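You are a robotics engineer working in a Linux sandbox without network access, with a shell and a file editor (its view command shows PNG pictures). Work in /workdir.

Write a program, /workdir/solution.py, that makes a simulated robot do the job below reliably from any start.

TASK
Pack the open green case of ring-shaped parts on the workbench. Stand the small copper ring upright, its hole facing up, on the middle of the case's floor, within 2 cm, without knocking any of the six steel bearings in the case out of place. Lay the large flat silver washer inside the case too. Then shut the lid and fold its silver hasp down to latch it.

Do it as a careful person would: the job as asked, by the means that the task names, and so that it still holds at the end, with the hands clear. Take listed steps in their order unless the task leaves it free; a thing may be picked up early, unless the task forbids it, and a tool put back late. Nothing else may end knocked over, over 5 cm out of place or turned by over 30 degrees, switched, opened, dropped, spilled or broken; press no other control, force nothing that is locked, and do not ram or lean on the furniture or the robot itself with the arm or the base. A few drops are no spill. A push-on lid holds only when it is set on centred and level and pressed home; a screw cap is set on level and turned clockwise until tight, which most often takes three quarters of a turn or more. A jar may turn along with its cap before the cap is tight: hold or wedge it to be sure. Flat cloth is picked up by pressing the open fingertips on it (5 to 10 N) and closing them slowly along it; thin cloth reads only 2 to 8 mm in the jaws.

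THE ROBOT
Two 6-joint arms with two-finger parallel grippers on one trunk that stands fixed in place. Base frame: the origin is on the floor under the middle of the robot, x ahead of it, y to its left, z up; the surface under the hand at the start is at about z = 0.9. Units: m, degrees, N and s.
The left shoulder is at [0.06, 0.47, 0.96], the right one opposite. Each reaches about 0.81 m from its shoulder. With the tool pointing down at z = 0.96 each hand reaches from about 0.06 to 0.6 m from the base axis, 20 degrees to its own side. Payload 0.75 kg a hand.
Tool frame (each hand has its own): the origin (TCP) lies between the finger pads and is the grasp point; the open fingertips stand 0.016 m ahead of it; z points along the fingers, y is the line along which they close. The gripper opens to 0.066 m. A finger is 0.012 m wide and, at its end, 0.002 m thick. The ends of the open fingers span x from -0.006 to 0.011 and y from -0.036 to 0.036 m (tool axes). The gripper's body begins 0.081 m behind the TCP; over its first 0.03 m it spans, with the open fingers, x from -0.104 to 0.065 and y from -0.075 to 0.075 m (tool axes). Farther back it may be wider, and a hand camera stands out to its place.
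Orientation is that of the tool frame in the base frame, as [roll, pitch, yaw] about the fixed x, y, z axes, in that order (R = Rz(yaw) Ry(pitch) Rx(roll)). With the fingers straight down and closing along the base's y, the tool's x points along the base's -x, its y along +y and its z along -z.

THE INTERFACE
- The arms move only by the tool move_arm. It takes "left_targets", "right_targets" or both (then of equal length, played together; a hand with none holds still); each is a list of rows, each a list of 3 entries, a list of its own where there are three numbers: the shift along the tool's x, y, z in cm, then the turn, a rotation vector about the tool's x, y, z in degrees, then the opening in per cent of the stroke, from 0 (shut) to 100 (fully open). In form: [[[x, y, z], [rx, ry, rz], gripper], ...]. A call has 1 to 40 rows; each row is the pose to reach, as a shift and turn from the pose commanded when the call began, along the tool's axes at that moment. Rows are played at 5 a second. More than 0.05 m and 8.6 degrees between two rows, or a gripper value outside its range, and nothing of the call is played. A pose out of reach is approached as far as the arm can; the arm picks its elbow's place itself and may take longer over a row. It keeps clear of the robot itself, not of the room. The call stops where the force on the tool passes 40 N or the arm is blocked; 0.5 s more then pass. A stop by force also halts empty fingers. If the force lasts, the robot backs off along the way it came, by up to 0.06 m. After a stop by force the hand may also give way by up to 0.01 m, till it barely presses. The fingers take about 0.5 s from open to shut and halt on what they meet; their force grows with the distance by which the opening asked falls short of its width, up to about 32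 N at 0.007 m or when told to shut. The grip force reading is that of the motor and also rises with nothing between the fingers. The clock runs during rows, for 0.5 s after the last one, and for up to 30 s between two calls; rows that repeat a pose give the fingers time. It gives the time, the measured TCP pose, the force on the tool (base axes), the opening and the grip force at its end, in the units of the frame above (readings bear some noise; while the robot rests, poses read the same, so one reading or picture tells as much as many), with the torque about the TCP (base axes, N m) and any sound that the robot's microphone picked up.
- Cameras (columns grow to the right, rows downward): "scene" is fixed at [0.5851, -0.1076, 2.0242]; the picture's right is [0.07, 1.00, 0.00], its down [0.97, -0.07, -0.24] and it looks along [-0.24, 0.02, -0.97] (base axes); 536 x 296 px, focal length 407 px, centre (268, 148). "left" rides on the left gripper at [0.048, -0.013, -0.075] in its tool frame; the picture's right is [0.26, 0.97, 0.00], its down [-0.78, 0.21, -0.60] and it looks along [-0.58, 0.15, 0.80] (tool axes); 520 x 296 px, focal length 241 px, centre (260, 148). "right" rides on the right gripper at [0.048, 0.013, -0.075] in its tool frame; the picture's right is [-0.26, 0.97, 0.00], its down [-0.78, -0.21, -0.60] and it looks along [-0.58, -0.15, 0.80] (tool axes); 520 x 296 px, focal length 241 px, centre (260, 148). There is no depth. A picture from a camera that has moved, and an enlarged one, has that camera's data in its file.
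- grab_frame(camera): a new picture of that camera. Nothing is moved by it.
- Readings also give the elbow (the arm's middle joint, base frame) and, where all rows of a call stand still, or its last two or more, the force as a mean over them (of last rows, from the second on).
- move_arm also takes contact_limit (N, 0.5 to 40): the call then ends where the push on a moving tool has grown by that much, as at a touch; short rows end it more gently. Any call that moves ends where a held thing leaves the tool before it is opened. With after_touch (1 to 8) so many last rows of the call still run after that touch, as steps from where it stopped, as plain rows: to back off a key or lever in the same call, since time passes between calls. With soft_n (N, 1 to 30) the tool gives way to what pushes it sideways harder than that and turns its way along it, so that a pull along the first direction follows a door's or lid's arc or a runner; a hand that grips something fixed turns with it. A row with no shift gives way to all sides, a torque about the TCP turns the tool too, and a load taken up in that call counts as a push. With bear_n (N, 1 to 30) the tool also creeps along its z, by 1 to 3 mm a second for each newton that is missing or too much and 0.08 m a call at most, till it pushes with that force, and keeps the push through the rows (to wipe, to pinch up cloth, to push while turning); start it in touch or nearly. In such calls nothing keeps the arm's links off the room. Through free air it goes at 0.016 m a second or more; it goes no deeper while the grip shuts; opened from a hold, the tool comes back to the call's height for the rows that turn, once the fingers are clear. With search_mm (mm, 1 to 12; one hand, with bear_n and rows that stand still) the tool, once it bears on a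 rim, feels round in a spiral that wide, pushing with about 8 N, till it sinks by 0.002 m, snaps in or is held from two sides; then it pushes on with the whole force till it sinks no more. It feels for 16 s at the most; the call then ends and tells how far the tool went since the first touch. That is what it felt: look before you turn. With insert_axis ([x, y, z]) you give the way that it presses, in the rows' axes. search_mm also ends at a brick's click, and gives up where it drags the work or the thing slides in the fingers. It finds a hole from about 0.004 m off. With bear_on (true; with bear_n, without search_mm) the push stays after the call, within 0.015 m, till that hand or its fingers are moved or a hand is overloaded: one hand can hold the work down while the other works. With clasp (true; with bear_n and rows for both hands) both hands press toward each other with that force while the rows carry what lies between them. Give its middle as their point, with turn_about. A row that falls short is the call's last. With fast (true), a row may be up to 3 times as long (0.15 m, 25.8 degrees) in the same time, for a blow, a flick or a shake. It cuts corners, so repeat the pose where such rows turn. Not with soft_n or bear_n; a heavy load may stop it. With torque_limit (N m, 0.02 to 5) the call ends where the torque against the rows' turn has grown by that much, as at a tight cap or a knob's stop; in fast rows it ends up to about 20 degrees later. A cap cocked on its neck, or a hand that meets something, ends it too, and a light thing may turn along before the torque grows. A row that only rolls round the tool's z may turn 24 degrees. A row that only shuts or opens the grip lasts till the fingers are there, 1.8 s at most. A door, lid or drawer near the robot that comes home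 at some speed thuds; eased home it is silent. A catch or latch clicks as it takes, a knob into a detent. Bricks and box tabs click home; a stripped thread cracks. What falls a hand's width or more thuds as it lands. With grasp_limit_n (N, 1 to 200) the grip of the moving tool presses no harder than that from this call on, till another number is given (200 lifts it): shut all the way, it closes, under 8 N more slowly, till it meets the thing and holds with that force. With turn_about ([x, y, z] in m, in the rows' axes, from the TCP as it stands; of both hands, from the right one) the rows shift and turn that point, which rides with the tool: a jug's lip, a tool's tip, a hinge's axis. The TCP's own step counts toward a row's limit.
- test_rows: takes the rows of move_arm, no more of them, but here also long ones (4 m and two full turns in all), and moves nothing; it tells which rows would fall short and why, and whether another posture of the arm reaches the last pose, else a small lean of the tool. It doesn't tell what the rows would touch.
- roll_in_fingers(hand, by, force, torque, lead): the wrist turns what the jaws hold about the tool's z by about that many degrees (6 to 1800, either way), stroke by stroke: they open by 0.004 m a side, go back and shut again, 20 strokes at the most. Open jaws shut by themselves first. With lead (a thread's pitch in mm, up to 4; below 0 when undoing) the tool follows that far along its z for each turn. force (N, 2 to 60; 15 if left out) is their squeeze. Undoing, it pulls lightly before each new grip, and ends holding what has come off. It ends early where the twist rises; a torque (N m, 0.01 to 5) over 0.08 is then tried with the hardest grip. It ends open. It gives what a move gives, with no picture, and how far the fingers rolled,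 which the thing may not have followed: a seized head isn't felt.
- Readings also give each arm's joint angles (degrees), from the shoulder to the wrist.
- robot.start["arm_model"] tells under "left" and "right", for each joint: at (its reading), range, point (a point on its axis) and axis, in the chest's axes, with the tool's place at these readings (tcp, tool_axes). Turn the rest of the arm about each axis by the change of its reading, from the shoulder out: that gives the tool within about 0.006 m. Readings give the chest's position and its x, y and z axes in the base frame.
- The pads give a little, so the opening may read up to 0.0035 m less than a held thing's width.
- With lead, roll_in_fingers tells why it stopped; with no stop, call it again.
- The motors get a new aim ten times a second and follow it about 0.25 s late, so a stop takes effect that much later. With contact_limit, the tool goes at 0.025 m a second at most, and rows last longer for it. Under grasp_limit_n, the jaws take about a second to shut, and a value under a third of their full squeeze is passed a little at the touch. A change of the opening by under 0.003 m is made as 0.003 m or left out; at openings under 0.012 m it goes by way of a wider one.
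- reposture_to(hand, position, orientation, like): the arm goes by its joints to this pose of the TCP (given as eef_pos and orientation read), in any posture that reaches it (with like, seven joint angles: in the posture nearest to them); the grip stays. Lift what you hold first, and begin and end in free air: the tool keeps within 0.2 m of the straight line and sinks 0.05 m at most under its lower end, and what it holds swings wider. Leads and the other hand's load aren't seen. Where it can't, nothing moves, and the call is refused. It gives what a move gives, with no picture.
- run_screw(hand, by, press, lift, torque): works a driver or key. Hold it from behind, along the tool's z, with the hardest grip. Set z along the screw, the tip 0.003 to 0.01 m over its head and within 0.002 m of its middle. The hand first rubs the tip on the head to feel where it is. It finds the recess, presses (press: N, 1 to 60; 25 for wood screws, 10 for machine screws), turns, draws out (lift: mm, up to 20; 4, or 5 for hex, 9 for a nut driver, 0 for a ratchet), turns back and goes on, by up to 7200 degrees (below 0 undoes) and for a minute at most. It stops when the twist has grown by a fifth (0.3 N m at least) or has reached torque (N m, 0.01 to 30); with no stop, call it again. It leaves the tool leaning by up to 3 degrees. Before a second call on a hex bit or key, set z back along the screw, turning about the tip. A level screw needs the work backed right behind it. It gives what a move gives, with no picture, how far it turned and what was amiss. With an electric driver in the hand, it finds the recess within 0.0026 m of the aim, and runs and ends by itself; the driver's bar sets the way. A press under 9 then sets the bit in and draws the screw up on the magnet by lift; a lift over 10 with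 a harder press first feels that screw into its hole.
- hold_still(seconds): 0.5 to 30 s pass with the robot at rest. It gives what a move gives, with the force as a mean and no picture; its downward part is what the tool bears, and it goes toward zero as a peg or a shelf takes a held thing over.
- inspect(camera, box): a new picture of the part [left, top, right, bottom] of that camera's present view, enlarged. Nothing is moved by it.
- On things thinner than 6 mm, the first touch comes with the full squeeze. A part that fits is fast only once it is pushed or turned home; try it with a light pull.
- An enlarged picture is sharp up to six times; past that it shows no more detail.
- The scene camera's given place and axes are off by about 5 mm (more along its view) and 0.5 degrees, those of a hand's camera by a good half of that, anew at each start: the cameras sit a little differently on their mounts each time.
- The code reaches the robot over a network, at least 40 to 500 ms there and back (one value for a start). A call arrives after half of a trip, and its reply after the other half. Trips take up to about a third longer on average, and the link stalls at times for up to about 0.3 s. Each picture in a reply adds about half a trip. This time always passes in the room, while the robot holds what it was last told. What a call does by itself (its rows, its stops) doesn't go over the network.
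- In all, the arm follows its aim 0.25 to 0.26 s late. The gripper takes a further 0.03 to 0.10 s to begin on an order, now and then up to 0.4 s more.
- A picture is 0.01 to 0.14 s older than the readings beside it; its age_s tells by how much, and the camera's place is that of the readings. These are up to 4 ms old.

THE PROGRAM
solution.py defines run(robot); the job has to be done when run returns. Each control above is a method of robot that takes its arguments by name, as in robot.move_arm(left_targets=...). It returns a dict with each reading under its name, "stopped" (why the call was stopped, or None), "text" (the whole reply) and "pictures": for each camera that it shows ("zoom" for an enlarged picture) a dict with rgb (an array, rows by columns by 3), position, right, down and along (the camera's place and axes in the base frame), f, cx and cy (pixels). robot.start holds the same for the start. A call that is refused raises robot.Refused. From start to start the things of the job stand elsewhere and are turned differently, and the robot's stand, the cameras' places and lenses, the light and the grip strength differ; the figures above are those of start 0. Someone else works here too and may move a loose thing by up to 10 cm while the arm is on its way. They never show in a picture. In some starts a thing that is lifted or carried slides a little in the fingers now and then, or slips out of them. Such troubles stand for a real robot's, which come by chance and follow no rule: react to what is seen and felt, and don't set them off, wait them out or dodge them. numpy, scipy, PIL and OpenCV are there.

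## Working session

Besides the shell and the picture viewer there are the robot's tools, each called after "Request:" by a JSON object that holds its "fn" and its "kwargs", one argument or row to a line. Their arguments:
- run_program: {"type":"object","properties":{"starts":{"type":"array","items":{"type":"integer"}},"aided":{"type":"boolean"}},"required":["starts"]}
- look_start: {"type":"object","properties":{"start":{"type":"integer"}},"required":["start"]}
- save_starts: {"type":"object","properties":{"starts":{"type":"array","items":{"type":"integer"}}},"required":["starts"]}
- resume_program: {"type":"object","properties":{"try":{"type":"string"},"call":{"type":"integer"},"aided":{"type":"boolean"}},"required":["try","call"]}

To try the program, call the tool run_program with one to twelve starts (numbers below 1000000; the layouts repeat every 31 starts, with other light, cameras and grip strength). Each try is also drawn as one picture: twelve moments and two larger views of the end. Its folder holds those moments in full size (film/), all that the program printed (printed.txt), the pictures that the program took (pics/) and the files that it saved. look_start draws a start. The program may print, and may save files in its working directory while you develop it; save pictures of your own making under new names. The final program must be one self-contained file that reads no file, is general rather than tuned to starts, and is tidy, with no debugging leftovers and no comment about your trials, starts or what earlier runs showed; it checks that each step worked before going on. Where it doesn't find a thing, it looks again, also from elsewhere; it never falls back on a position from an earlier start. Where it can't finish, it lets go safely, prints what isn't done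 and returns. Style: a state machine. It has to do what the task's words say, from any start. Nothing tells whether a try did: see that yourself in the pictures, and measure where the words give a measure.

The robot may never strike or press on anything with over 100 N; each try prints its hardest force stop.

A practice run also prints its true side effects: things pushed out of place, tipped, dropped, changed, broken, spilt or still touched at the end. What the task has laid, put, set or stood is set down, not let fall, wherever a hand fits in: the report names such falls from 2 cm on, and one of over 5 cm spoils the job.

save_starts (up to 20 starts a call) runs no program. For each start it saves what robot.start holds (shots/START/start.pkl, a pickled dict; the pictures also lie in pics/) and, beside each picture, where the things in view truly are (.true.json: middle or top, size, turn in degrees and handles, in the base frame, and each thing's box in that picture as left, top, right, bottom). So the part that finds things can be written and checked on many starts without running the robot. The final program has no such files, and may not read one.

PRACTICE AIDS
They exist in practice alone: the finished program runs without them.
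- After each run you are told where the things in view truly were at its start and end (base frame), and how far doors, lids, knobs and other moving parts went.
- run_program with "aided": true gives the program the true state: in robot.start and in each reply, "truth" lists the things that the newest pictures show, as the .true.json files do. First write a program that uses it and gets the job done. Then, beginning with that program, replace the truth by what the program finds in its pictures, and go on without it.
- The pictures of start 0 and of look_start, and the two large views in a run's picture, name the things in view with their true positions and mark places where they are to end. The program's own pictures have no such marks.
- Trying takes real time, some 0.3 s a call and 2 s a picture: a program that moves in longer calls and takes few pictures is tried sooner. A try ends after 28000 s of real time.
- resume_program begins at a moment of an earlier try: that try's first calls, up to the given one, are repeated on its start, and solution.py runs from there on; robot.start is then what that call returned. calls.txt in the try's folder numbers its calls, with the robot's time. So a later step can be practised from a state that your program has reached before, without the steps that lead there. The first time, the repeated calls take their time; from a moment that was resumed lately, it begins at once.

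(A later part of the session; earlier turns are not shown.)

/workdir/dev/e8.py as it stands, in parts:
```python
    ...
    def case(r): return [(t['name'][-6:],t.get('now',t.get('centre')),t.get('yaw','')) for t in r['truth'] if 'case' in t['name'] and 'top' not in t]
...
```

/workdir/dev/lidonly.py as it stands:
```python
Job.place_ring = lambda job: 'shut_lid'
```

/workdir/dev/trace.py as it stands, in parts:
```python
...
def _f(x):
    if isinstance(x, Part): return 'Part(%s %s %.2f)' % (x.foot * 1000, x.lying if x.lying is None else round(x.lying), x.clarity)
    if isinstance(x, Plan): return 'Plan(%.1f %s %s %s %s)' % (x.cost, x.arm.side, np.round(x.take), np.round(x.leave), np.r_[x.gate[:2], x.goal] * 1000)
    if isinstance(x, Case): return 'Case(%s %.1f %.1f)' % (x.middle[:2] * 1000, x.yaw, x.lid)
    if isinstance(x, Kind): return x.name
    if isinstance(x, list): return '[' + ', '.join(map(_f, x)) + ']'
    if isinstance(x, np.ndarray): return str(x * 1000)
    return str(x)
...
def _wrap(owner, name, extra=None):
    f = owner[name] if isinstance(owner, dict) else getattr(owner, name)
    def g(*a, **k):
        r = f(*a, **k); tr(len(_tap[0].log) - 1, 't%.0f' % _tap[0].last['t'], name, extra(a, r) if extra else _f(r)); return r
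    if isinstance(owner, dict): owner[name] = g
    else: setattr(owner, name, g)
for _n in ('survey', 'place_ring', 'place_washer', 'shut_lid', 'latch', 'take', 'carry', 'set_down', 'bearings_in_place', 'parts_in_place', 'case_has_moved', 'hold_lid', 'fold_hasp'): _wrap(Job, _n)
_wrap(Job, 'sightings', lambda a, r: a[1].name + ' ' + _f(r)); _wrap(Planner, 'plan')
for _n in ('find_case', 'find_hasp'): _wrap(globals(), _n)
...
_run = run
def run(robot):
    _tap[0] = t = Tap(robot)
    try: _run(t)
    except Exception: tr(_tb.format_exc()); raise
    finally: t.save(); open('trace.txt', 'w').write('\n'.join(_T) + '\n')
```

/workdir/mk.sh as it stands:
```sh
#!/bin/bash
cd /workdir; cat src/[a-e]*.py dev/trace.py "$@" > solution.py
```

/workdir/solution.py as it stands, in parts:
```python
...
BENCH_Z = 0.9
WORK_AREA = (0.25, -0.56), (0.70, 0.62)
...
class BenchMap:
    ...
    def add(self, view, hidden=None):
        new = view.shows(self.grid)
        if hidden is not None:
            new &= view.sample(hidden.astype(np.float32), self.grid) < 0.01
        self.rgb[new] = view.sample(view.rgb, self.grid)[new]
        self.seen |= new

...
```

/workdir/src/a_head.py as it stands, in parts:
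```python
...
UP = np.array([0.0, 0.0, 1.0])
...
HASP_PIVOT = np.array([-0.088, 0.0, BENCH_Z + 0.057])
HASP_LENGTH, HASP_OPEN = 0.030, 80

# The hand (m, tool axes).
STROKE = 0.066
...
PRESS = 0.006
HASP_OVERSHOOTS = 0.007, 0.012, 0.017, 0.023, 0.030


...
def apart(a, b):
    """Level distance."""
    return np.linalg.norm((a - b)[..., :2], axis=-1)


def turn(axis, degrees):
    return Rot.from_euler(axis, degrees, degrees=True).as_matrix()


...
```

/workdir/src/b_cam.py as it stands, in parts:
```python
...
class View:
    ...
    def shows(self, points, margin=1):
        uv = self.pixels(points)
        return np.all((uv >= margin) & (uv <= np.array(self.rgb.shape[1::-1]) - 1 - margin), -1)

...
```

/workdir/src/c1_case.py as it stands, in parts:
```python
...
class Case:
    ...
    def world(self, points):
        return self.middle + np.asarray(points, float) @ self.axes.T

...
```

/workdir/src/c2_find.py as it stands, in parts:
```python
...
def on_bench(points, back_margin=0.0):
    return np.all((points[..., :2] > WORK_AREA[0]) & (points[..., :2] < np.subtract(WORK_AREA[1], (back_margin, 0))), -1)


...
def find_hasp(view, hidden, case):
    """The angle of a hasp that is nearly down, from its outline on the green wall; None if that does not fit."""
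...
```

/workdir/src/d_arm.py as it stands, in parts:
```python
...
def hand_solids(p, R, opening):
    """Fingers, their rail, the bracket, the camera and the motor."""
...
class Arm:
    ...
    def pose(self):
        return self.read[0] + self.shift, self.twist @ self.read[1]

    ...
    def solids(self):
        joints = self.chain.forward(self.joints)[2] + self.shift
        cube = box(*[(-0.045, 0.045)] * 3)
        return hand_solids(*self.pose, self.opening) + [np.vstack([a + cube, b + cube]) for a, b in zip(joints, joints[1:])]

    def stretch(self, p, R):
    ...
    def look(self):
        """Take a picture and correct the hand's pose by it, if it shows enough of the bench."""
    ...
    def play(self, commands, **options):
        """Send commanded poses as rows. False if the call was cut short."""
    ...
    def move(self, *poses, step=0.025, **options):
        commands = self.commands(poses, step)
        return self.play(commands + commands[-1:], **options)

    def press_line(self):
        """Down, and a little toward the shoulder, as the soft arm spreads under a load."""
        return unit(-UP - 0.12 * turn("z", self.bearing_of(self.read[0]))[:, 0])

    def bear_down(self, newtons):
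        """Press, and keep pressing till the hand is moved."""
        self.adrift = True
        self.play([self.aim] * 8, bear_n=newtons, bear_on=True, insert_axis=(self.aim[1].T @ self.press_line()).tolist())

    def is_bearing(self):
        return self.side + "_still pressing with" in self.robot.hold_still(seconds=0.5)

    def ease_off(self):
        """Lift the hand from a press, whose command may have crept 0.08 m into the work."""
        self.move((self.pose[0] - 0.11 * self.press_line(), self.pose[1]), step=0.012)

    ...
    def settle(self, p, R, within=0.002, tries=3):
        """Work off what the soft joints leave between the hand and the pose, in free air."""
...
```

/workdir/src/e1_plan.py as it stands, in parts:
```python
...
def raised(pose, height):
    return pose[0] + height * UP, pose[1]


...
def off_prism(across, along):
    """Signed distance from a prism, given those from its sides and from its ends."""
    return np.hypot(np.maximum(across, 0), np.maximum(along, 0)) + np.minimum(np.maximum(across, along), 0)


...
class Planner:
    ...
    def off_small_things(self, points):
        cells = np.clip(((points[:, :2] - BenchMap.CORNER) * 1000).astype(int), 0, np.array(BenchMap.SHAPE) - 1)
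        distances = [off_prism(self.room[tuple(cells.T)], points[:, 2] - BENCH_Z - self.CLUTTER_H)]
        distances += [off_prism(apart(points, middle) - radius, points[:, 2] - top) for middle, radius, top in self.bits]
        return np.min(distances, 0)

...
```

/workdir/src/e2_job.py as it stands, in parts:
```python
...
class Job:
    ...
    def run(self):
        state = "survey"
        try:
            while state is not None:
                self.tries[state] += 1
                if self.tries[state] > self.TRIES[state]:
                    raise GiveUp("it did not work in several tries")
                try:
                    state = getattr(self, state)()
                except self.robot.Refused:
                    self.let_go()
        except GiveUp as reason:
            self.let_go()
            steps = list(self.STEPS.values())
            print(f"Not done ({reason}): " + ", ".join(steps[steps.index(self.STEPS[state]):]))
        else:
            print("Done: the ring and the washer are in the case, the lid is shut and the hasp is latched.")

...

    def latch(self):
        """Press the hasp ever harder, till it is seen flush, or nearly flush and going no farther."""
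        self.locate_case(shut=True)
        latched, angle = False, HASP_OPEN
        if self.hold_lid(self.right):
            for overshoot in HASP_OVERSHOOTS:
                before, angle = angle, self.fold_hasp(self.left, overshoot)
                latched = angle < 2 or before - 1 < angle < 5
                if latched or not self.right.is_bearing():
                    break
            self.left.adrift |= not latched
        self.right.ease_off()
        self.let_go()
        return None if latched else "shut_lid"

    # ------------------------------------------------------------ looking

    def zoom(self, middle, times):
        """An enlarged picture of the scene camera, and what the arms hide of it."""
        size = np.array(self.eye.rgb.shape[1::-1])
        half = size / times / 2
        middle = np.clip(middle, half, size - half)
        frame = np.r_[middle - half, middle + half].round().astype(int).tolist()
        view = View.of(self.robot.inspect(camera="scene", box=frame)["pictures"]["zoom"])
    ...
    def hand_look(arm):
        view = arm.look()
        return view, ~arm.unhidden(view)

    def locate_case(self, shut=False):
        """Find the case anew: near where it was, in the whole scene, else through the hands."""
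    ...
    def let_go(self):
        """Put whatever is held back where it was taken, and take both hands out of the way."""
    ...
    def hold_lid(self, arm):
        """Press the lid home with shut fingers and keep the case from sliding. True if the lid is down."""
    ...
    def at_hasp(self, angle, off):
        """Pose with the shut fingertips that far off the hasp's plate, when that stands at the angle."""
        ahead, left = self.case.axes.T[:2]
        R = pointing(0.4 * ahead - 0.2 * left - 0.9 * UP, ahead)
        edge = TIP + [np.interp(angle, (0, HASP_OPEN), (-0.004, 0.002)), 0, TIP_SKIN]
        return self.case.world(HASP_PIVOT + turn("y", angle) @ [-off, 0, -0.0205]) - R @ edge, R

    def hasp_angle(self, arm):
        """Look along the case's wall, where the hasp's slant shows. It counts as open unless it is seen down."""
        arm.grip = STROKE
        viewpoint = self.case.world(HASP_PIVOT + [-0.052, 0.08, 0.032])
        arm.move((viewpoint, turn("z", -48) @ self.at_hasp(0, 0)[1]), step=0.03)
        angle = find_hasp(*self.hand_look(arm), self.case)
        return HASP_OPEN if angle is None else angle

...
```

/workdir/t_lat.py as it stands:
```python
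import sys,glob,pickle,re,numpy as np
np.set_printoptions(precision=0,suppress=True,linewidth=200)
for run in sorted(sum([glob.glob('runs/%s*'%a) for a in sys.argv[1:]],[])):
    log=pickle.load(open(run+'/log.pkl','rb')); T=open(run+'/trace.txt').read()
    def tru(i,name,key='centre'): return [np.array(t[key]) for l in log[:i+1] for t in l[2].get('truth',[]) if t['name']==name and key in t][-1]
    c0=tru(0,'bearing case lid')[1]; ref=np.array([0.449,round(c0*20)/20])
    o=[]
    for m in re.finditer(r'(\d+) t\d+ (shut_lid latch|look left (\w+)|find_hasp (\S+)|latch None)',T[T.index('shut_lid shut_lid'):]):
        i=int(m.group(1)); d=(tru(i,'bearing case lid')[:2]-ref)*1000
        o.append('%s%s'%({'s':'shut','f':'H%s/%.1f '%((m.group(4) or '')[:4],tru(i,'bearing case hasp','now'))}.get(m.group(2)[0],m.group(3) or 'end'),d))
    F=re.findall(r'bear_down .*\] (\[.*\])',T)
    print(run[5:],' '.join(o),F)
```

```bash
cd /workdir && python - <<'E'
def rep(a,b):
    global s
    assert s.count(a)==1,(a,s.count(a)); s=s.replace(a,b)
p='src/e2_job.py'; s=open(p).read()
a=s.index("    def latch(self):"); b=s.index("    # ------------------------------------------------------------ looking")
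s=s[:a]+'''    def latch(self):
        self.locate_case(shut=True)
        latched = self.hold_lid(self.right) and self.press_hasp_home(self.left, self.right)
        self.left.adrift |= not latched
        self.right.ease_off()
        self.let_go()
        return None if latched else "shut_lid"

'''+s[b:]
a=s.index("    def hasp_angle(self, arm):"); b=s.index("def run(robot):")
s=s[:a]+'''    def sees_hasp_flush(self, arm):
        """Look along the case's wall, where the hasp's slant shows."""
        arm.grip = STROKE
        viewpoint = self.case.world(HASP_PIVOT + [-0.052, 0.08, 0.032])
        arm.move((viewpoint, turn("z", -48) @ self.at_hasp(0, 0)[1]), step=0.03)
        angle = find_hasp(*self.hand_look(arm), self.case)
        return angle is not None and angle < HASP_FLUSH

    def stroke_hasp(self, arm, overshoot):
        """Fold the hasp along its arc with shut fingertips, which aim that far beyond it. True if they got there."""
        arm.grip = 0.0
        if not arm.move(raised(self.at_hasp(0, 0.07), 0.055), step=0.03):
            return False
        arm.look()
        above = self.at_hasp(HASP_OPEN, 0.015)
        if not (arm.move(raised(above, 0.02), above) and arm.settle(*self.at_hasp(HASP_OPEN, 0.012), 0.002, 2)):
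            return False
        home, R = self.at_hasp(0, 0)
        ahead, swing = self.case.axes[:, 0], np.cross(UP, home - arm.shoulder)
        pressed = home + overshoot * swing / (swing @ ahead)
        arm.move(*[self.at_hasp(a, 0.002) for a in range(HASP_OPEN, -1, -16)], (pressed, R), step=0.003)
        self.case.middle += ahead * max(0, (arm.pose[0] - home) @ ahead)
        arm.move(self.at_hasp(0, 0.008), self.at_hasp(0, 0.04), step=0.008)
        return True

    def press_hasp_home(self, arm, holder):
        """Stroke ever harder, and once more after the hasp is seen flush, unless the case gives way."""
        stood, flush, overshoot = self.case.middle.copy(), False, 0.007
        while overshoot < 0.032:
            was_flush, flush = flush, self.stroke_hasp(arm, overshoot) and self.sees_hasp_flush(arm)
            if was_flush and flush or apart(self.case.middle, stood) > 0.008 or not holder.is_bearing():
                break
            overshoot += 0.003 if flush else 0.0055
        return flush


'''+s[b:]
open(p,'w').write(s)
p='src/a_head.py'; s=open(p).read()
rep("HASP_OVERSHOOTS = 0.007, 0.012, 0.017, 0.023, 0.030\n","")
rep("HASP_LENGTH, HASP_OPEN = 0.030, 80\n","HASP_LENGTH = 0.030\nHASP_OPEN, HASP_FLUSH = 80, 5.5\n")
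open(p,'w').write(s)
p='dev/trace.py'; s=open(p).read()
rep(", 'fold_hasp'): _wrap(Job, _n)","): _wrap(Job, _n)\n_wrap(Job, 'stroke_hasp', lambda a, r: 'fold_hasp %s %.1f %s' % (r, a[2] * 1000, _f(a[0].case)))")
open(p,'w').write(s)
E
./mk.sh dev/lidonly.py
```

```text
(no output)
```

Request:
{"fn": "run_program", "kwargs": {
  "starts": [1,12,29,185,27],
  "aided": true
}}

```text
start 1: the program ran to its end; ended at 132 s after 68 calls; force stops 0; side effects: none; picture: runs/034_start1/film.png
truly, at the start (base frame, m): bearing case top [0.45, -0.05, 0.905], turned -90.0 degrees; ball bearing middle [0.41, -0.05, 0.908], turned -87.0 degrees; ball bearing middle [0.485, -0.05, 0.908], turned -95.0 degrees; fender washer middle [0.538, 0.236, 0.901], turned -120.0 degrees; bearing case lid middle [0.57, -0.051, 1.027], turned to 110.0 degrees (shut 0.0, open 110.0); bearing case hasp middle [0.606, -0.05, 1.125], turned to 80.0 degrees (shut 0.0, open 80.0); brass knob middle [0.4, -0.38, 0.913], turned 0.0 degrees; started nail middle [0.62, -0.45, 0.975], slid to 0.0 (shut 0.0, open 0.025); bar clamp middle [0.6, 0.659, 0.912], turned 0.0 degrees; moisture meter middle [0.569, 0.368, 0.913], turned 100.0 degrees; moisture meter switch middle [0.577, 0.321, 0.93], slid to -0.0 (shut 0.0, open 0.012); bar clamp jaw middle [0.555, 0.656, 0.912], slid to -0.0 (shut 0.0, open 0.16); shelf beam middle [0.62, -0.37, 0.93], turned 90.0 degrees; bar clamp pad middle [0.547, 0.69, 0.912], slid to 0.0 (shut 0.0, open 0.024); ball bearing middle [0.41, -0.13, 0.908], turned -95.0 degrees; cordless driver chuck middle [0.63, 0.176, 1.094], turned to -0.0 degrees (shut 0.0, open 360.0)
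truly, at the end (base frame, m): copper ferrule middle [0.508, -0.214, 0.908], turned 17.0 degrees; fender washer middle [0.538, 0.236, 0.901], turned -120.0 degrees; bearing case lid middle [0.452, -0.048, 0.954], turned to -0.0 degrees (shut 0.0, open 110.0); bearing case hasp middle [0.364, -0.047, 0.94], turned to -0.0 degrees (shut 0.0, open 80.0); brass knob middle [0.4, -0.38, 0.913], turned 0.0 degrees; bar clamp middle [0.6, 0.659, 0.912], turned 0.0 degrees
truly, parts that move: bearing case lid turns from 0 (shut) to 110 (open) degrees: 110 at the start, -0 to 110 on the way, -0 at the end; bearing case hasp turns from 0 (shut) to 80 (open) degrees: 80 at the start, -0 to 80 on the way, -0 at the end; started nail slides from 0 (shut) to 25 (open) mm: 0 at the start, 0 to 0 on the way, 0 at the end; moisture meter switch slides from 0 (shut) to 12 (open) mm: -0 at the start, -0 to -0 on the way, -0 at the end; bar clamp jaw slides from 0 (shut) to 160 (open) mm: -0 at the start, -0 to -0 on the way, -0 at the end; bar clamp pad slides from 0 (shut) to 24 (open) mm: 0 at the start, 0 to 0 on the way, 0 at the end; cordless driver chuck turns from 0 (shut) to 360 (open) degrees: -0 at the start, -0 to -0 on the way, -0 at the end; old nail slides from 0 (shut) to 25 (open) mm: 16 at the start, 16 to 16 on the way, 16 at the end
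Done: the ring and the washer are in the case, the lid is shut and the hasp is latched.

start 12: the program ran to its end; ended at 132 s after 71 calls; force stops 0; side effects: none; picture: runs/034_start12/film.png
truly, at the start (base frame, m): bearing case top [0.45, 0.05, 0.905], turned -90.0 degrees; ball bearing middle [0.41, 0.05, 0.908], turned -87.0 degrees; ball bearing middle [0.485, 0.05, 0.908], turned -95.0 degrees; fender washer middle [0.562, 0.309, 0.901], turned 20.0 degrees; bearing case lid middle [0.57, 0.049, 1.027], turned to 110.0 degrees (shut 0.0, open 110.0); bearing case hasp middle [0.606, 0.05, 1.125], turned to 80.0 degrees (shut 0.0, open 80.0); brass knob middle [0.4, -0.28, 0.913], turned 0.0 degrees; moisture meter switch middle [0.577, 0.421, 0.93], slid to -0.0 (shut 0.0, open 0.012); moisture meter middle [0.569, 0.468, 0.913], turned 100.0 degrees; started nail middle [0.62, -0.35, 0.975], slid to 0.0 (shut 0.0, open 0.025); cordless driver chuck middle [0.63, 0.276, 1.094], turned to -0.0 degrees (shut 0.0, open 360.0); walnut serving board middle [0.63, -0.56, 0.91], turned 90.0 degrees; bar clamp middle [0.6, 0.759, 0.912], turned 0.0 degrees; ball bearing middle [0.41, 0.13, 0.908], turned -93.0 degrees; shelf beam middle [0.62, -0.27, 0.93], turned 90.0 degrees
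truly, at the end (base frame, m): copper ferrule middle [0.343, -0.137, 0.908], turned 129.0 degrees; fender washer middle [0.562, 0.309, 0.901], turned 20.0 degrees; bearing case lid middle [0.453, 0.052, 0.954], turned to -0.0 degrees (shut 0.0, open 110.0); bearing case hasp middle [0.365, 0.054, 0.94], turned to 0.1 degrees (shut 0.0, open 80.0); brass knob middle [0.4, -0.28, 0.913], turned 0.0 degrees; moisture meter switch middle [0.577, 0.421, 0.93], slid to -0.0 (shut 0.0, open 0.012); moisture meter middle [0.569, 0.468, 0.913], turned 100.0 degrees
truly, parts that move: bearing case lid turns from 0 (shut) to 110 (open) degrees: 110 at the start, -0 to 110 on the way, -0 at the end; bearing case hasp turns from 0 (shut) to 80 (open) degrees: 80 at the start, -0 to 80 on the way, 0.1 at the end; moisture meter switch slides from 0 (shut) to 12 (open) mm: -0 at the start, -0 to -0 on the way, -0 at the end; started nail slides from 0 (shut) to 25 (open) mm: 0 at the start, 0 to 0 on the way, 0 at the end; cordless driver chuck turns from 0 (shut) to 360 (open) degrees: -0 at the start, -0 to -0 on the way, -0 at the end; centre top bench drawer slides from 0 (shut) to 380 (open) mm: 0 at the start, 0 to 0 on the way, 0 at the end
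Done: the ring and the washer are in the case, the lid is shut and the hasp is latched.

start 29: the program ran to its end; ended at 115 s after 62 calls; force stops 0; side effects: none; picture: runs/034_start29/film.png
truly, at the start (base frame, m): copper ferrule middle [0.39, -0.113, 0.908], turned -94.0 degrees; bearing case top [0.45, 0.1, 0.905], turned -90.0 degrees; ball bearing middle [0.41, 0.1, 0.908], turned -87.0 degrees; ball bearing middle [0.485, 0.1, 0.908], turned -95.0 degrees; fender washer middle [0.427, 0.359, 0.901], turned 134.0 degrees; bearing case lid middle [0.57, 0.099, 1.027], turned to 110.0 degrees (shut 0.0, open 110.0); bearing case hasp middle [0.606, 0.1, 1.125], turned to 80.0 degrees (shut 0.0, open 80.0); brass knob middle [0.4, -0.23, 0.913], turned 0.0 degrees; moisture meter switch middle [0.577, 0.471, 0.93], slid to -0.0 (shut 0.0, open 0.012); cordless driver chuck middle [0.63, 0.326, 1.094], turned to -0.0 degrees (shut 0.0, open 360.0); moisture meter middle [0.569, 0.518, 0.913], turned 100.0 degrees; ball bearing middle [0.41, 0.18, 0.908], turned -93.0 degrees; walnut serving board middle [0.63, -0.51, 0.91], turned 90.0 degrees; ball bearing middle [0.485, 0.18, 0.908], turned -95.0 degrees; cordless driver trigger middle [0.684, 0.316, 1.051], slid to -0.0 (shut 0.0, open 0.008); cordless driver direction switch middle [0.691, 0.319, 1.07], slid to 0.0 (shut 0.0, open 0.008)
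truly, at the end (base frame, m): copper ferrule middle [0.39, -0.113, 0.908], turned -94.0 degrees; fender washer middle [0.427, 0.359, 0.901], turned 134.0 degrees; bearing case lid middle [0.454, 0.1, 0.954], turned to -0.0 degrees (shut 0.0, open 110.0); bearing case hasp middle [0.365, 0.102, 0.94], turned to -0.0 degrees (shut 0.0, open 80.0); brass knob middle [0.4, -0.23, 0.913], turned 0.0 degrees; moisture meter switch middle [0.577, 0.471, 0.93], slid to -0.0 (shut 0.0, open 0.012); moisture meter middle [0.569, 0.518, 0.913], turned 100.0 degrees; cordless driver chuck middle [0.63, 0.326, 1.094], turned to -0.0 degrees (shut 0.0, open 360.0)
truly, parts that move: bearing case lid turns from 0 (shut) to 110 (open) degrees: 110 at the start, -0 to 110 on the way, -0 at the end; bearing case hasp turns from 0 (shut) to 80 (open) degrees: 80 at the start, -0 to 80 on the way, -0 at the end; moisture meter switch slides from 0 (shut) to 12 (open) mm: -0 at the start, -0 to -0 on the way, -0 at the end; cordless driver chuck turns from 0 (shut) to 360 (open) degrees: -0 at the start, -0 to -0 on the way, -0 at the end; cordless driver trigger slides from 0 (shut) to 8 (open) mm: -0 at the start, -0 to -0 on the way, -0 at the end; cordless driver direction switch slides from 0 (shut) to 8 (open) mm: 0 at the start, 0 to 0 on the way, 0 at the end; centre top bench drawer slides from 0 (shut) to 380 (open) mm: 0 at the start, 0 to 0 on the way, 0 at the end; centre middle bench drawer slides from 0 (shut) to 380 (open) mm: 0 at the start, 0 to 0 on the way, 0 at the end
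Done: the ring and the washer are in the case, the lid is shut and the hasp is latched.

start 185: the program ran to its end; ended at 112 s after 64 calls; force stops 0; side effects: none; picture: runs/034_start185/film.png
truly, at the start (base frame, m): bearing case top [0.45, 0.05, 0.905], turned -90.0 degrees; ball bearing middle [0.41, 0.05, 0.908], turned -87.0 degrees; ball bearing middle [0.485, 0.05, 0.908], turned -95.0 degrees; fender washer middle [0.427, 0.386, 0.901], turned 43.0 degrees; bearing case lid middle [0.57, 0.049, 1.027], turned to 110.0 degrees (shut 0.0, open 110.0); bearing case hasp middle [0.606, 0.05, 1.125], turned to 80.0 degrees (shut 0.0, open 80.0); brass knob middle [0.4, -0.28, 0.913], turned 0.0 degrees; moisture meter switch middle [0.577, 0.421, 0.93], slid to -0.0 (shut 0.0, open 0.012); moisture meter middle [0.569, 0.468, 0.913], turned 100.0 degrees; started nail middle [0.62, -0.35, 0.975], slid to 0.0 (shut 0.0, open 0.025); cordless driver chuck middle [0.63, 0.276, 1.094], turned to -0.0 degrees (shut 0.0, open 360.0); walnut serving board middle [0.63, -0.56, 0.91], turned 90.0 degrees; bar clamp middle [0.6, 0.759, 0.912], turned 0.0 degrees; ball bearing middle [0.41, 0.13, 0.908], turned -93.0 degrees; shelf beam middle [0.62, -0.27, 0.93], turned 90.0 degrees
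truly, at the end (base frame, m): copper ferrule middle [0.293, -0.181, 0.908], turned -7.0 degrees; fender washer middle [0.427, 0.386, 0.901], turned 43.0 degrees; bearing case lid middle [0.451, 0.051, 0.954], turned to -0.0 degrees (shut 0.0, open 110.0); bearing case hasp middle [0.363, 0.052, 0.94], turned to -0.0 degrees (shut 0.0, open 80.0); brass knob middle [0.4, -0.28, 0.913], turned 0.0 degrees; moisture meter switch middle [0.577, 0.421, 0.93], slid to -0.0 (shut 0.0, open 0.012); moisture meter middle [0.569, 0.468, 0.913], turned 100.0 degrees
truly, parts that move: bearing case lid turns from 0 (shut) to 110 (open) degrees: 110 at the start, -0 to 110 on the way, -0 at the end; bearing case hasp turns from 0 (shut) to 80 (open) degrees: 80 at the start, -0 to 80 on the way, -0 at the end; moisture meter switch slides from 0 (shut) to 12 (open) mm: -0 at the start, -0 to -0 on the way, -0 at the end; started nail slides from 0 (shut) to 25 (open) mm: 0 at the start, 0 to 0 on the way, 0 at the end; cordless driver chuck turns from 0 (shut) to 360 (open) degrees: -0 at the start, -0 to -0 on the way, -0 at the end; old nail slides from 0 (shut) to 25 (open) mm: 16 at the start, 16 to 16 on the way, 16 at the end; centre top bench drawer slides from 0 (shut) to 380 (open) mm: 0 at the start, 0 to 0 on the way, 0 at the end
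Done: the ring and the washer are in the case, the lid is shut and the hasp is latched.

start 27: the program ran to its end; ended at 114 s after 63 calls; force stops 0; side effects: none; picture: runs/034_start27/film.png
truly, at the start (base frame, m): bearing case top [0.45, 0.05, 0.905], turned -90.0 degrees; ball bearing middle [0.41, 0.05, 0.908], turned -87.0 degrees; ball bearing middle [0.485, 0.05, 0.908], turned -95.0 degrees; fender washer middle [0.444, 0.294, 0.901], turned 24.0 degrees; bearing case lid middle [0.57, 0.049, 1.027], turned to 110.0 degrees (shut 0.0, open 110.0); bearing case hasp middle [0.606, 0.05, 1.125], turned to 80.0 degrees (shut 0.0, open 80.0); brass knob middle [0.4, -0.28, 0.913], turned 0.0 degrees; moisture meter switch middle [0.577, 0.421, 0.93], slid to -0.0 (shut 0.0, open 0.012); moisture meter middle [0.569, 0.468, 0.913], turned 100.0 degrees; started nail middle [0.62, -0.35, 0.975], slid to 0.0 (shut 0.0, open 0.025); cordless driver chuck middle [0.63, 0.276, 1.094], turned to -0.0 degrees (shut 0.0, open 360.0); walnut serving board middle [0.63, -0.56, 0.91], turned 90.0 degrees; south top bench drawer middle [0.479, -0.435, 0.77], slid to -0.0 (shut 0.0, open 0.38); bar clamp middle [0.6, 0.759, 0.912], turned 0.0 degrees; north top bench drawer middle [0.479, 0.545, 0.77], slid to 0.0 (shut 0.0, open 0.38); ball bearing middle [0.41, 0.13, 0.908], turned -93.0 degrees
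truly, at the end (base frame, m): copper ferrule middle [0.436, -0.135, 0.908], turned -79.0 degrees; fender washer middle [0.444, 0.294, 0.901], turned 24.0 degrees; bearing case lid middle [0.451, 0.05, 0.954], turned to -0.0 degrees (shut 0.0, open 110.0); bearing case hasp middle [0.362, 0.051, 0.94], turned to -0.0 degrees (shut 0.0, open 80.0); brass knob middle [0.4, -0.28, 0.913], turned 0.0 degrees; moisture meter switch middle [0.577, 0.421, 0.93], slid to -0.0 (shut 0.0, open 0.012); moisture meter middle [0.569, 0.468, 0.913], turned 100.0 degrees
truly, parts that move: bearing case lid turns from 0 (shut) to 110 (open) degrees: 110 at the start, -0 to 110 on the way, -0 at the end; bearing case hasp turns from 0 (shut) to 80 (open) degrees: 80 at the start, -0 to 80 on the way, -0 at the end; moisture meter switch slides from 0 (shut) to 12 (open) mm: -0 at the start, -0 to -0 on the way, -0 at the end; started nail slides from 0 (shut) to 25 (open) mm: 0 at the start, 0 to 0 on the way, 0 at the end; cordless driver chuck turns from 0 (shut) to 360 (open) degrees: -0 at the start, -0 to -0 on the way, -0 at the end; south top bench drawer slides from 0 (shut) to 380 (open) mm: -0 at the start, -0 to -0 on the way, -0 at the end; north top bench drawer slides from 0 (shut) to 380 (open) mm: 0 at the start, 0 to 0 on the way, 0 at the end; centre top bench drawer slides from 0 (shut) to 380 (open) mm: 0 at the start, 0 to 0 on the way, 0 at the end
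Done: the ring and the washer are in the case, the lid is shut and the hasp is latched.
```

```bash
cd /workdir && python t_lat.py 034; grep -h "fold_hasp\|find_case" runs/034_start1/trace.txt runs/034_start29/trace.txt | cut -c1-120; cat src/[a-e]*.py > /tmp/final.py; awk 'length>120{print FILENAME": "FNR": "length}' src/*.py; python -m pyflakes /tmp/final.py 2>&1 | head; python -m pycodestyle --max-line-length=120 /tmp/final.py 2>&1 | head -20
```

```text
034_start1 shut[ 0. -1.] True[1. 1.] True[3. 2.] H8.00/8.4 [3. 2.] True[3. 2.] True[3. 2.] H0.76/0.6 [3. 2.] True[3. 2.] True[3. 2.] H0.17/-0.0 [3. 2.] end[3. 2.] ['[5.6, 3.0, 26.2]']
034_start12 shut[ 0. -1.] True[1. 1.] True[4. 2.] H10.6/12.3 [4. 2.] True[4. 2.] True[4. 2.] H-0.0/-0.0 [4. 2.] True[4. 2.] True[4. 2.] H-0.2/0.1 [4. 2.] end[4. 2.] ['[7.8, 7.5, 25.9]']
034_start185 shut[ 0. -1.] True[1. 0.] True[2. 1.] H3.10/-0.0 [2. 1.] True[2. 1.] True[2. 1.] H2.14/-0.0 [2. 1.] end[2. 1.] ['[7.7, 7.4, 27.2]']
034_start27 shut[ 0. -1.] True[ 0. -1.] True[ 0. -1.] H-0.3/-0.0 [ 0. -1.] True[ 0. -1.] True[ 1. -1.] H-0.2/-0.0 [ 1. -1.] end[2. 0.] ['[12.2, 13.3, 20.3]']
034_start29 shut[ 0. -1.] True[1. 1.] True[5. 1.] H-0.6/-0.0 [5. 1.] True[5. 1.] True[5. 1.] H-0.4/-0.0 [5. 1.] end[5. 0.] ['[7.2, 10.5, 26.1]']
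9 t3 find_case Case([449.7 -73.3] 0.4 109.7)
10 t3 find_case Case([449.8 -73.1] 0.3 109.6)
20 t24 find_case Case([449.9 -72.9] 0.2 109.6)
35 t54 find_case Case([446.3 -73.2] -0.1 -4.6)
36 t54 find_case Case([449.8 -72.9] -0.1 0.0)
46 t79 stroke_hasp fold_hasp True 7.0 Case([449.8 -72.9] -0.1 0.0)
54 t97 stroke_hasp fold_hasp True 12.5 Case([450.4 -72.9] -0.1 0.0)
62 t115 stroke_hasp fold_hasp True 15.5 Case([451.  -72.9] -0.1 0.0)
10 t3 find_case Case([451.3  91.7] 0.2 109.6)
11 t3 find_case Case([450.5  91.8] 0.2 109.8)
21 t23 find_case Case([450.5  91.7] 0.2 109.8)
36 t55 find_case Case([446.5  91.9] -0.4 -4.5)
37 t55 find_case Case([450.8  91.6] -0.0 0.0)
48 t80 stroke_hasp fold_hasp True 7.0 Case([451.1  91.6] -0.0 0.0)
56 t98 stroke_hasp fold_hasp True 10.0 Case([452.5  91.6] -0.0 0.0)
src/c2_find.py: 9: 121
src/d_arm.py: 142: 124
src/d_arm.py: 259: 121
src/e1_plan.py: 117: 121
python3.13: No module named pyflakes
python3.13: No module named pycodestyle
```

```bash
cd /workdir && python - <<'E'
def rep(a,b):
    global s
    assert s.count(a)==1,(a,s.count(a)); s=s.replace(a,b)
p='src/c2_find.py'; s=open(p).read()
rep('''    return np.all((points[..., :2] > WORK_AREA[0]) & (points[..., :2] < np.subtract(WORK_AREA[1], (back_margin, 0))), -1)
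''','''    low, high = WORK_AREA[0], np.subtract(WORK_AREA[1], (back_margin, 0))
    return np.all((points[..., :2] > low) & (points[..., :2] < high), -1)
''')
open(p,'w').write(s)
p='src/d_arm.py'; s=open(p).read()
rep('''        return hand_solids(*self.pose, self.opening) + [np.vstack([a + cube, b + cube]) for a, b in zip(joints, joints[1:])]
''','''        links = [np.vstack([a + cube, b + cube]) for a, b in zip(joints, joints[1:])]
        return hand_solids(*self.pose, self.opening) + links
''')
rep('''        self.play([self.aim] * 8, bear_n=newtons, bear_on=True, insert_axis=(self.aim[1].T @ self.press_line()).tolist())
''','''        axis = self.aim[1].T @ self.press_line()
        self.play([self.aim] * 8, bear_n=newtons, bear_on=True, insert_axis=axis.tolist())
''')
open(p,'w').write(s)
p='src/e1_plan.py'; s=open(p).read()
rep('''        distances = [off_prism(self.room[tuple(cells.T)], points[:, 2] - BENCH_Z - self.CLUTTER_H)]
        distances += [off_prism(apart(points, middle) - radius, points[:, 2] - top) for middle, radius, top in self.bits]
''','''        z = points[:, 2]
        distances = [off_prism(self.room[tuple(cells.T)], z - BENCH_Z - self.CLUTTER_H)]
        distances += [off_prism(apart(points, middle) - radius, z - top) for middle, radius, top in self.bits]
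''')
open(p,'w').write(s)
E
cat > final.sh <<'E'
#!/bin/bash
cd /workdir; python - <<'P'
import glob
open('solution.py','w').write('\n\n\n'.join(open(f).read().strip('\n') for f in sorted(glob.glob('src/[a-e]*.py')))+'\n')
P
E
chmod +x final.sh; ./final.sh; python - <<'E'
import ast,re,collections
s=open('/workdir/solution.py').read(); t=ast.parse(s)
words=collections.Counter(re.findall(r'[A-Za-z_]\w*',s))
names=set()
for n in ast.walk(t):
    if isinstance(n,(ast.FunctionDef,ast.ClassDef)): names.add(n.name)
    if isinstance(n,ast.Name) and isinstance(n.ctx,ast.Store): names.add(n.id)
    if isinstance(n,ast.Attribute) and isinstance(n.ctx,ast.Store): names.add(n.attr)
    if isinstance(n,ast.arg): names.add(n.arg)
print([n for n in names if words[n]<2])
for f in ast.walk(t):
    if isinstance(f,ast.FunctionDef):
        st={n.id for n in ast.walk(f) if isinstance(n,ast.Name) and isinstance(n.ctx,ast.Store)}|{a.arg for a in f.args.args}
        ld={n.id for n in ast.walk(f) if isinstance(n,ast.Name) and isinstance(n.ctx,ast.Load)}
        if st-ld-{'_','self','cls'}: print(f.name,st-ld-{'_'})
print(len(s.split('\n')),max(map(len,s.split('\n'))))
E
grep -n "#" solution.py
```

```text
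[]
1493 120
17:# The parts (m).
28:# The hand (m, tool axes).
84:# ---------------------------------------------------------------- pictures
271:# ---------------------------------------------------------------- finding things
527:# ---------------------------------------------------------------- arms
824:# ---------------------------------------------------------------- planning
1025:# ---------------------------------------------------------------- the job
1064:    # ------------------------------------------------------------ states
1124:    # ------------------------------------------------------------ looking
1275:    # ------------------------------------------------------------ moving about
1318:    # ------------------------------------------------------------ the ring and the washer
1401:    # ------------------------------------------------------------ the lid and the hasp
```

```bash
cd /workdir && python - <<'E'
def rep(a,b):
    global s
    assert s.count(a)==1,(a,s.count(a)); s=s.replace(a,b)
p='src/e2_job.py'; s=open(p).read()
rep('''                except self.robot.Refused:
                    self.let_go()
''','''                except (self.robot.Refused, ValueError, cv2.error) as trouble:
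                    print(f"Trying again to {self.STEPS[state]}: {trouble}")
                    self.let_go()
''')
open(p,'w').write(s)
E
./final.sh; cp solution.py keep_final_v1.py; md5sum solution.py; grep -n "truth\|pickle\|open(" solution.py; ls runs/032_start185 runs/032_start185/pics | head -40
```

```text
1d396fe3d9b5121bbab592171324ead1  solution.py
runs/032_start185:
calls.txt
film
film.png
log.pkl
pics
printed.txt
solution.py
trace.txt

runs/032_start185/pics:
000_left.json
000_left.png
000_right.json
000_right.png
000_scene.json
000_scene.png
003_zoom.json
003_zoom.png
004_zoom.json
004_zoom.png
005_zoom.json
005_zoom.png
006_zoom.json
006_zoom.png
007_zoom.json
007_zoom.png
008_zoom.json
008_zoom.png
009_zoom.json
009_zoom.png
010_zoom.json
010_zoom.png
011_scene.json
011_scene.png
012_zoom.json
012_zoom.png
013_zoom.json
013_zoom.png
014_zoom.json
```

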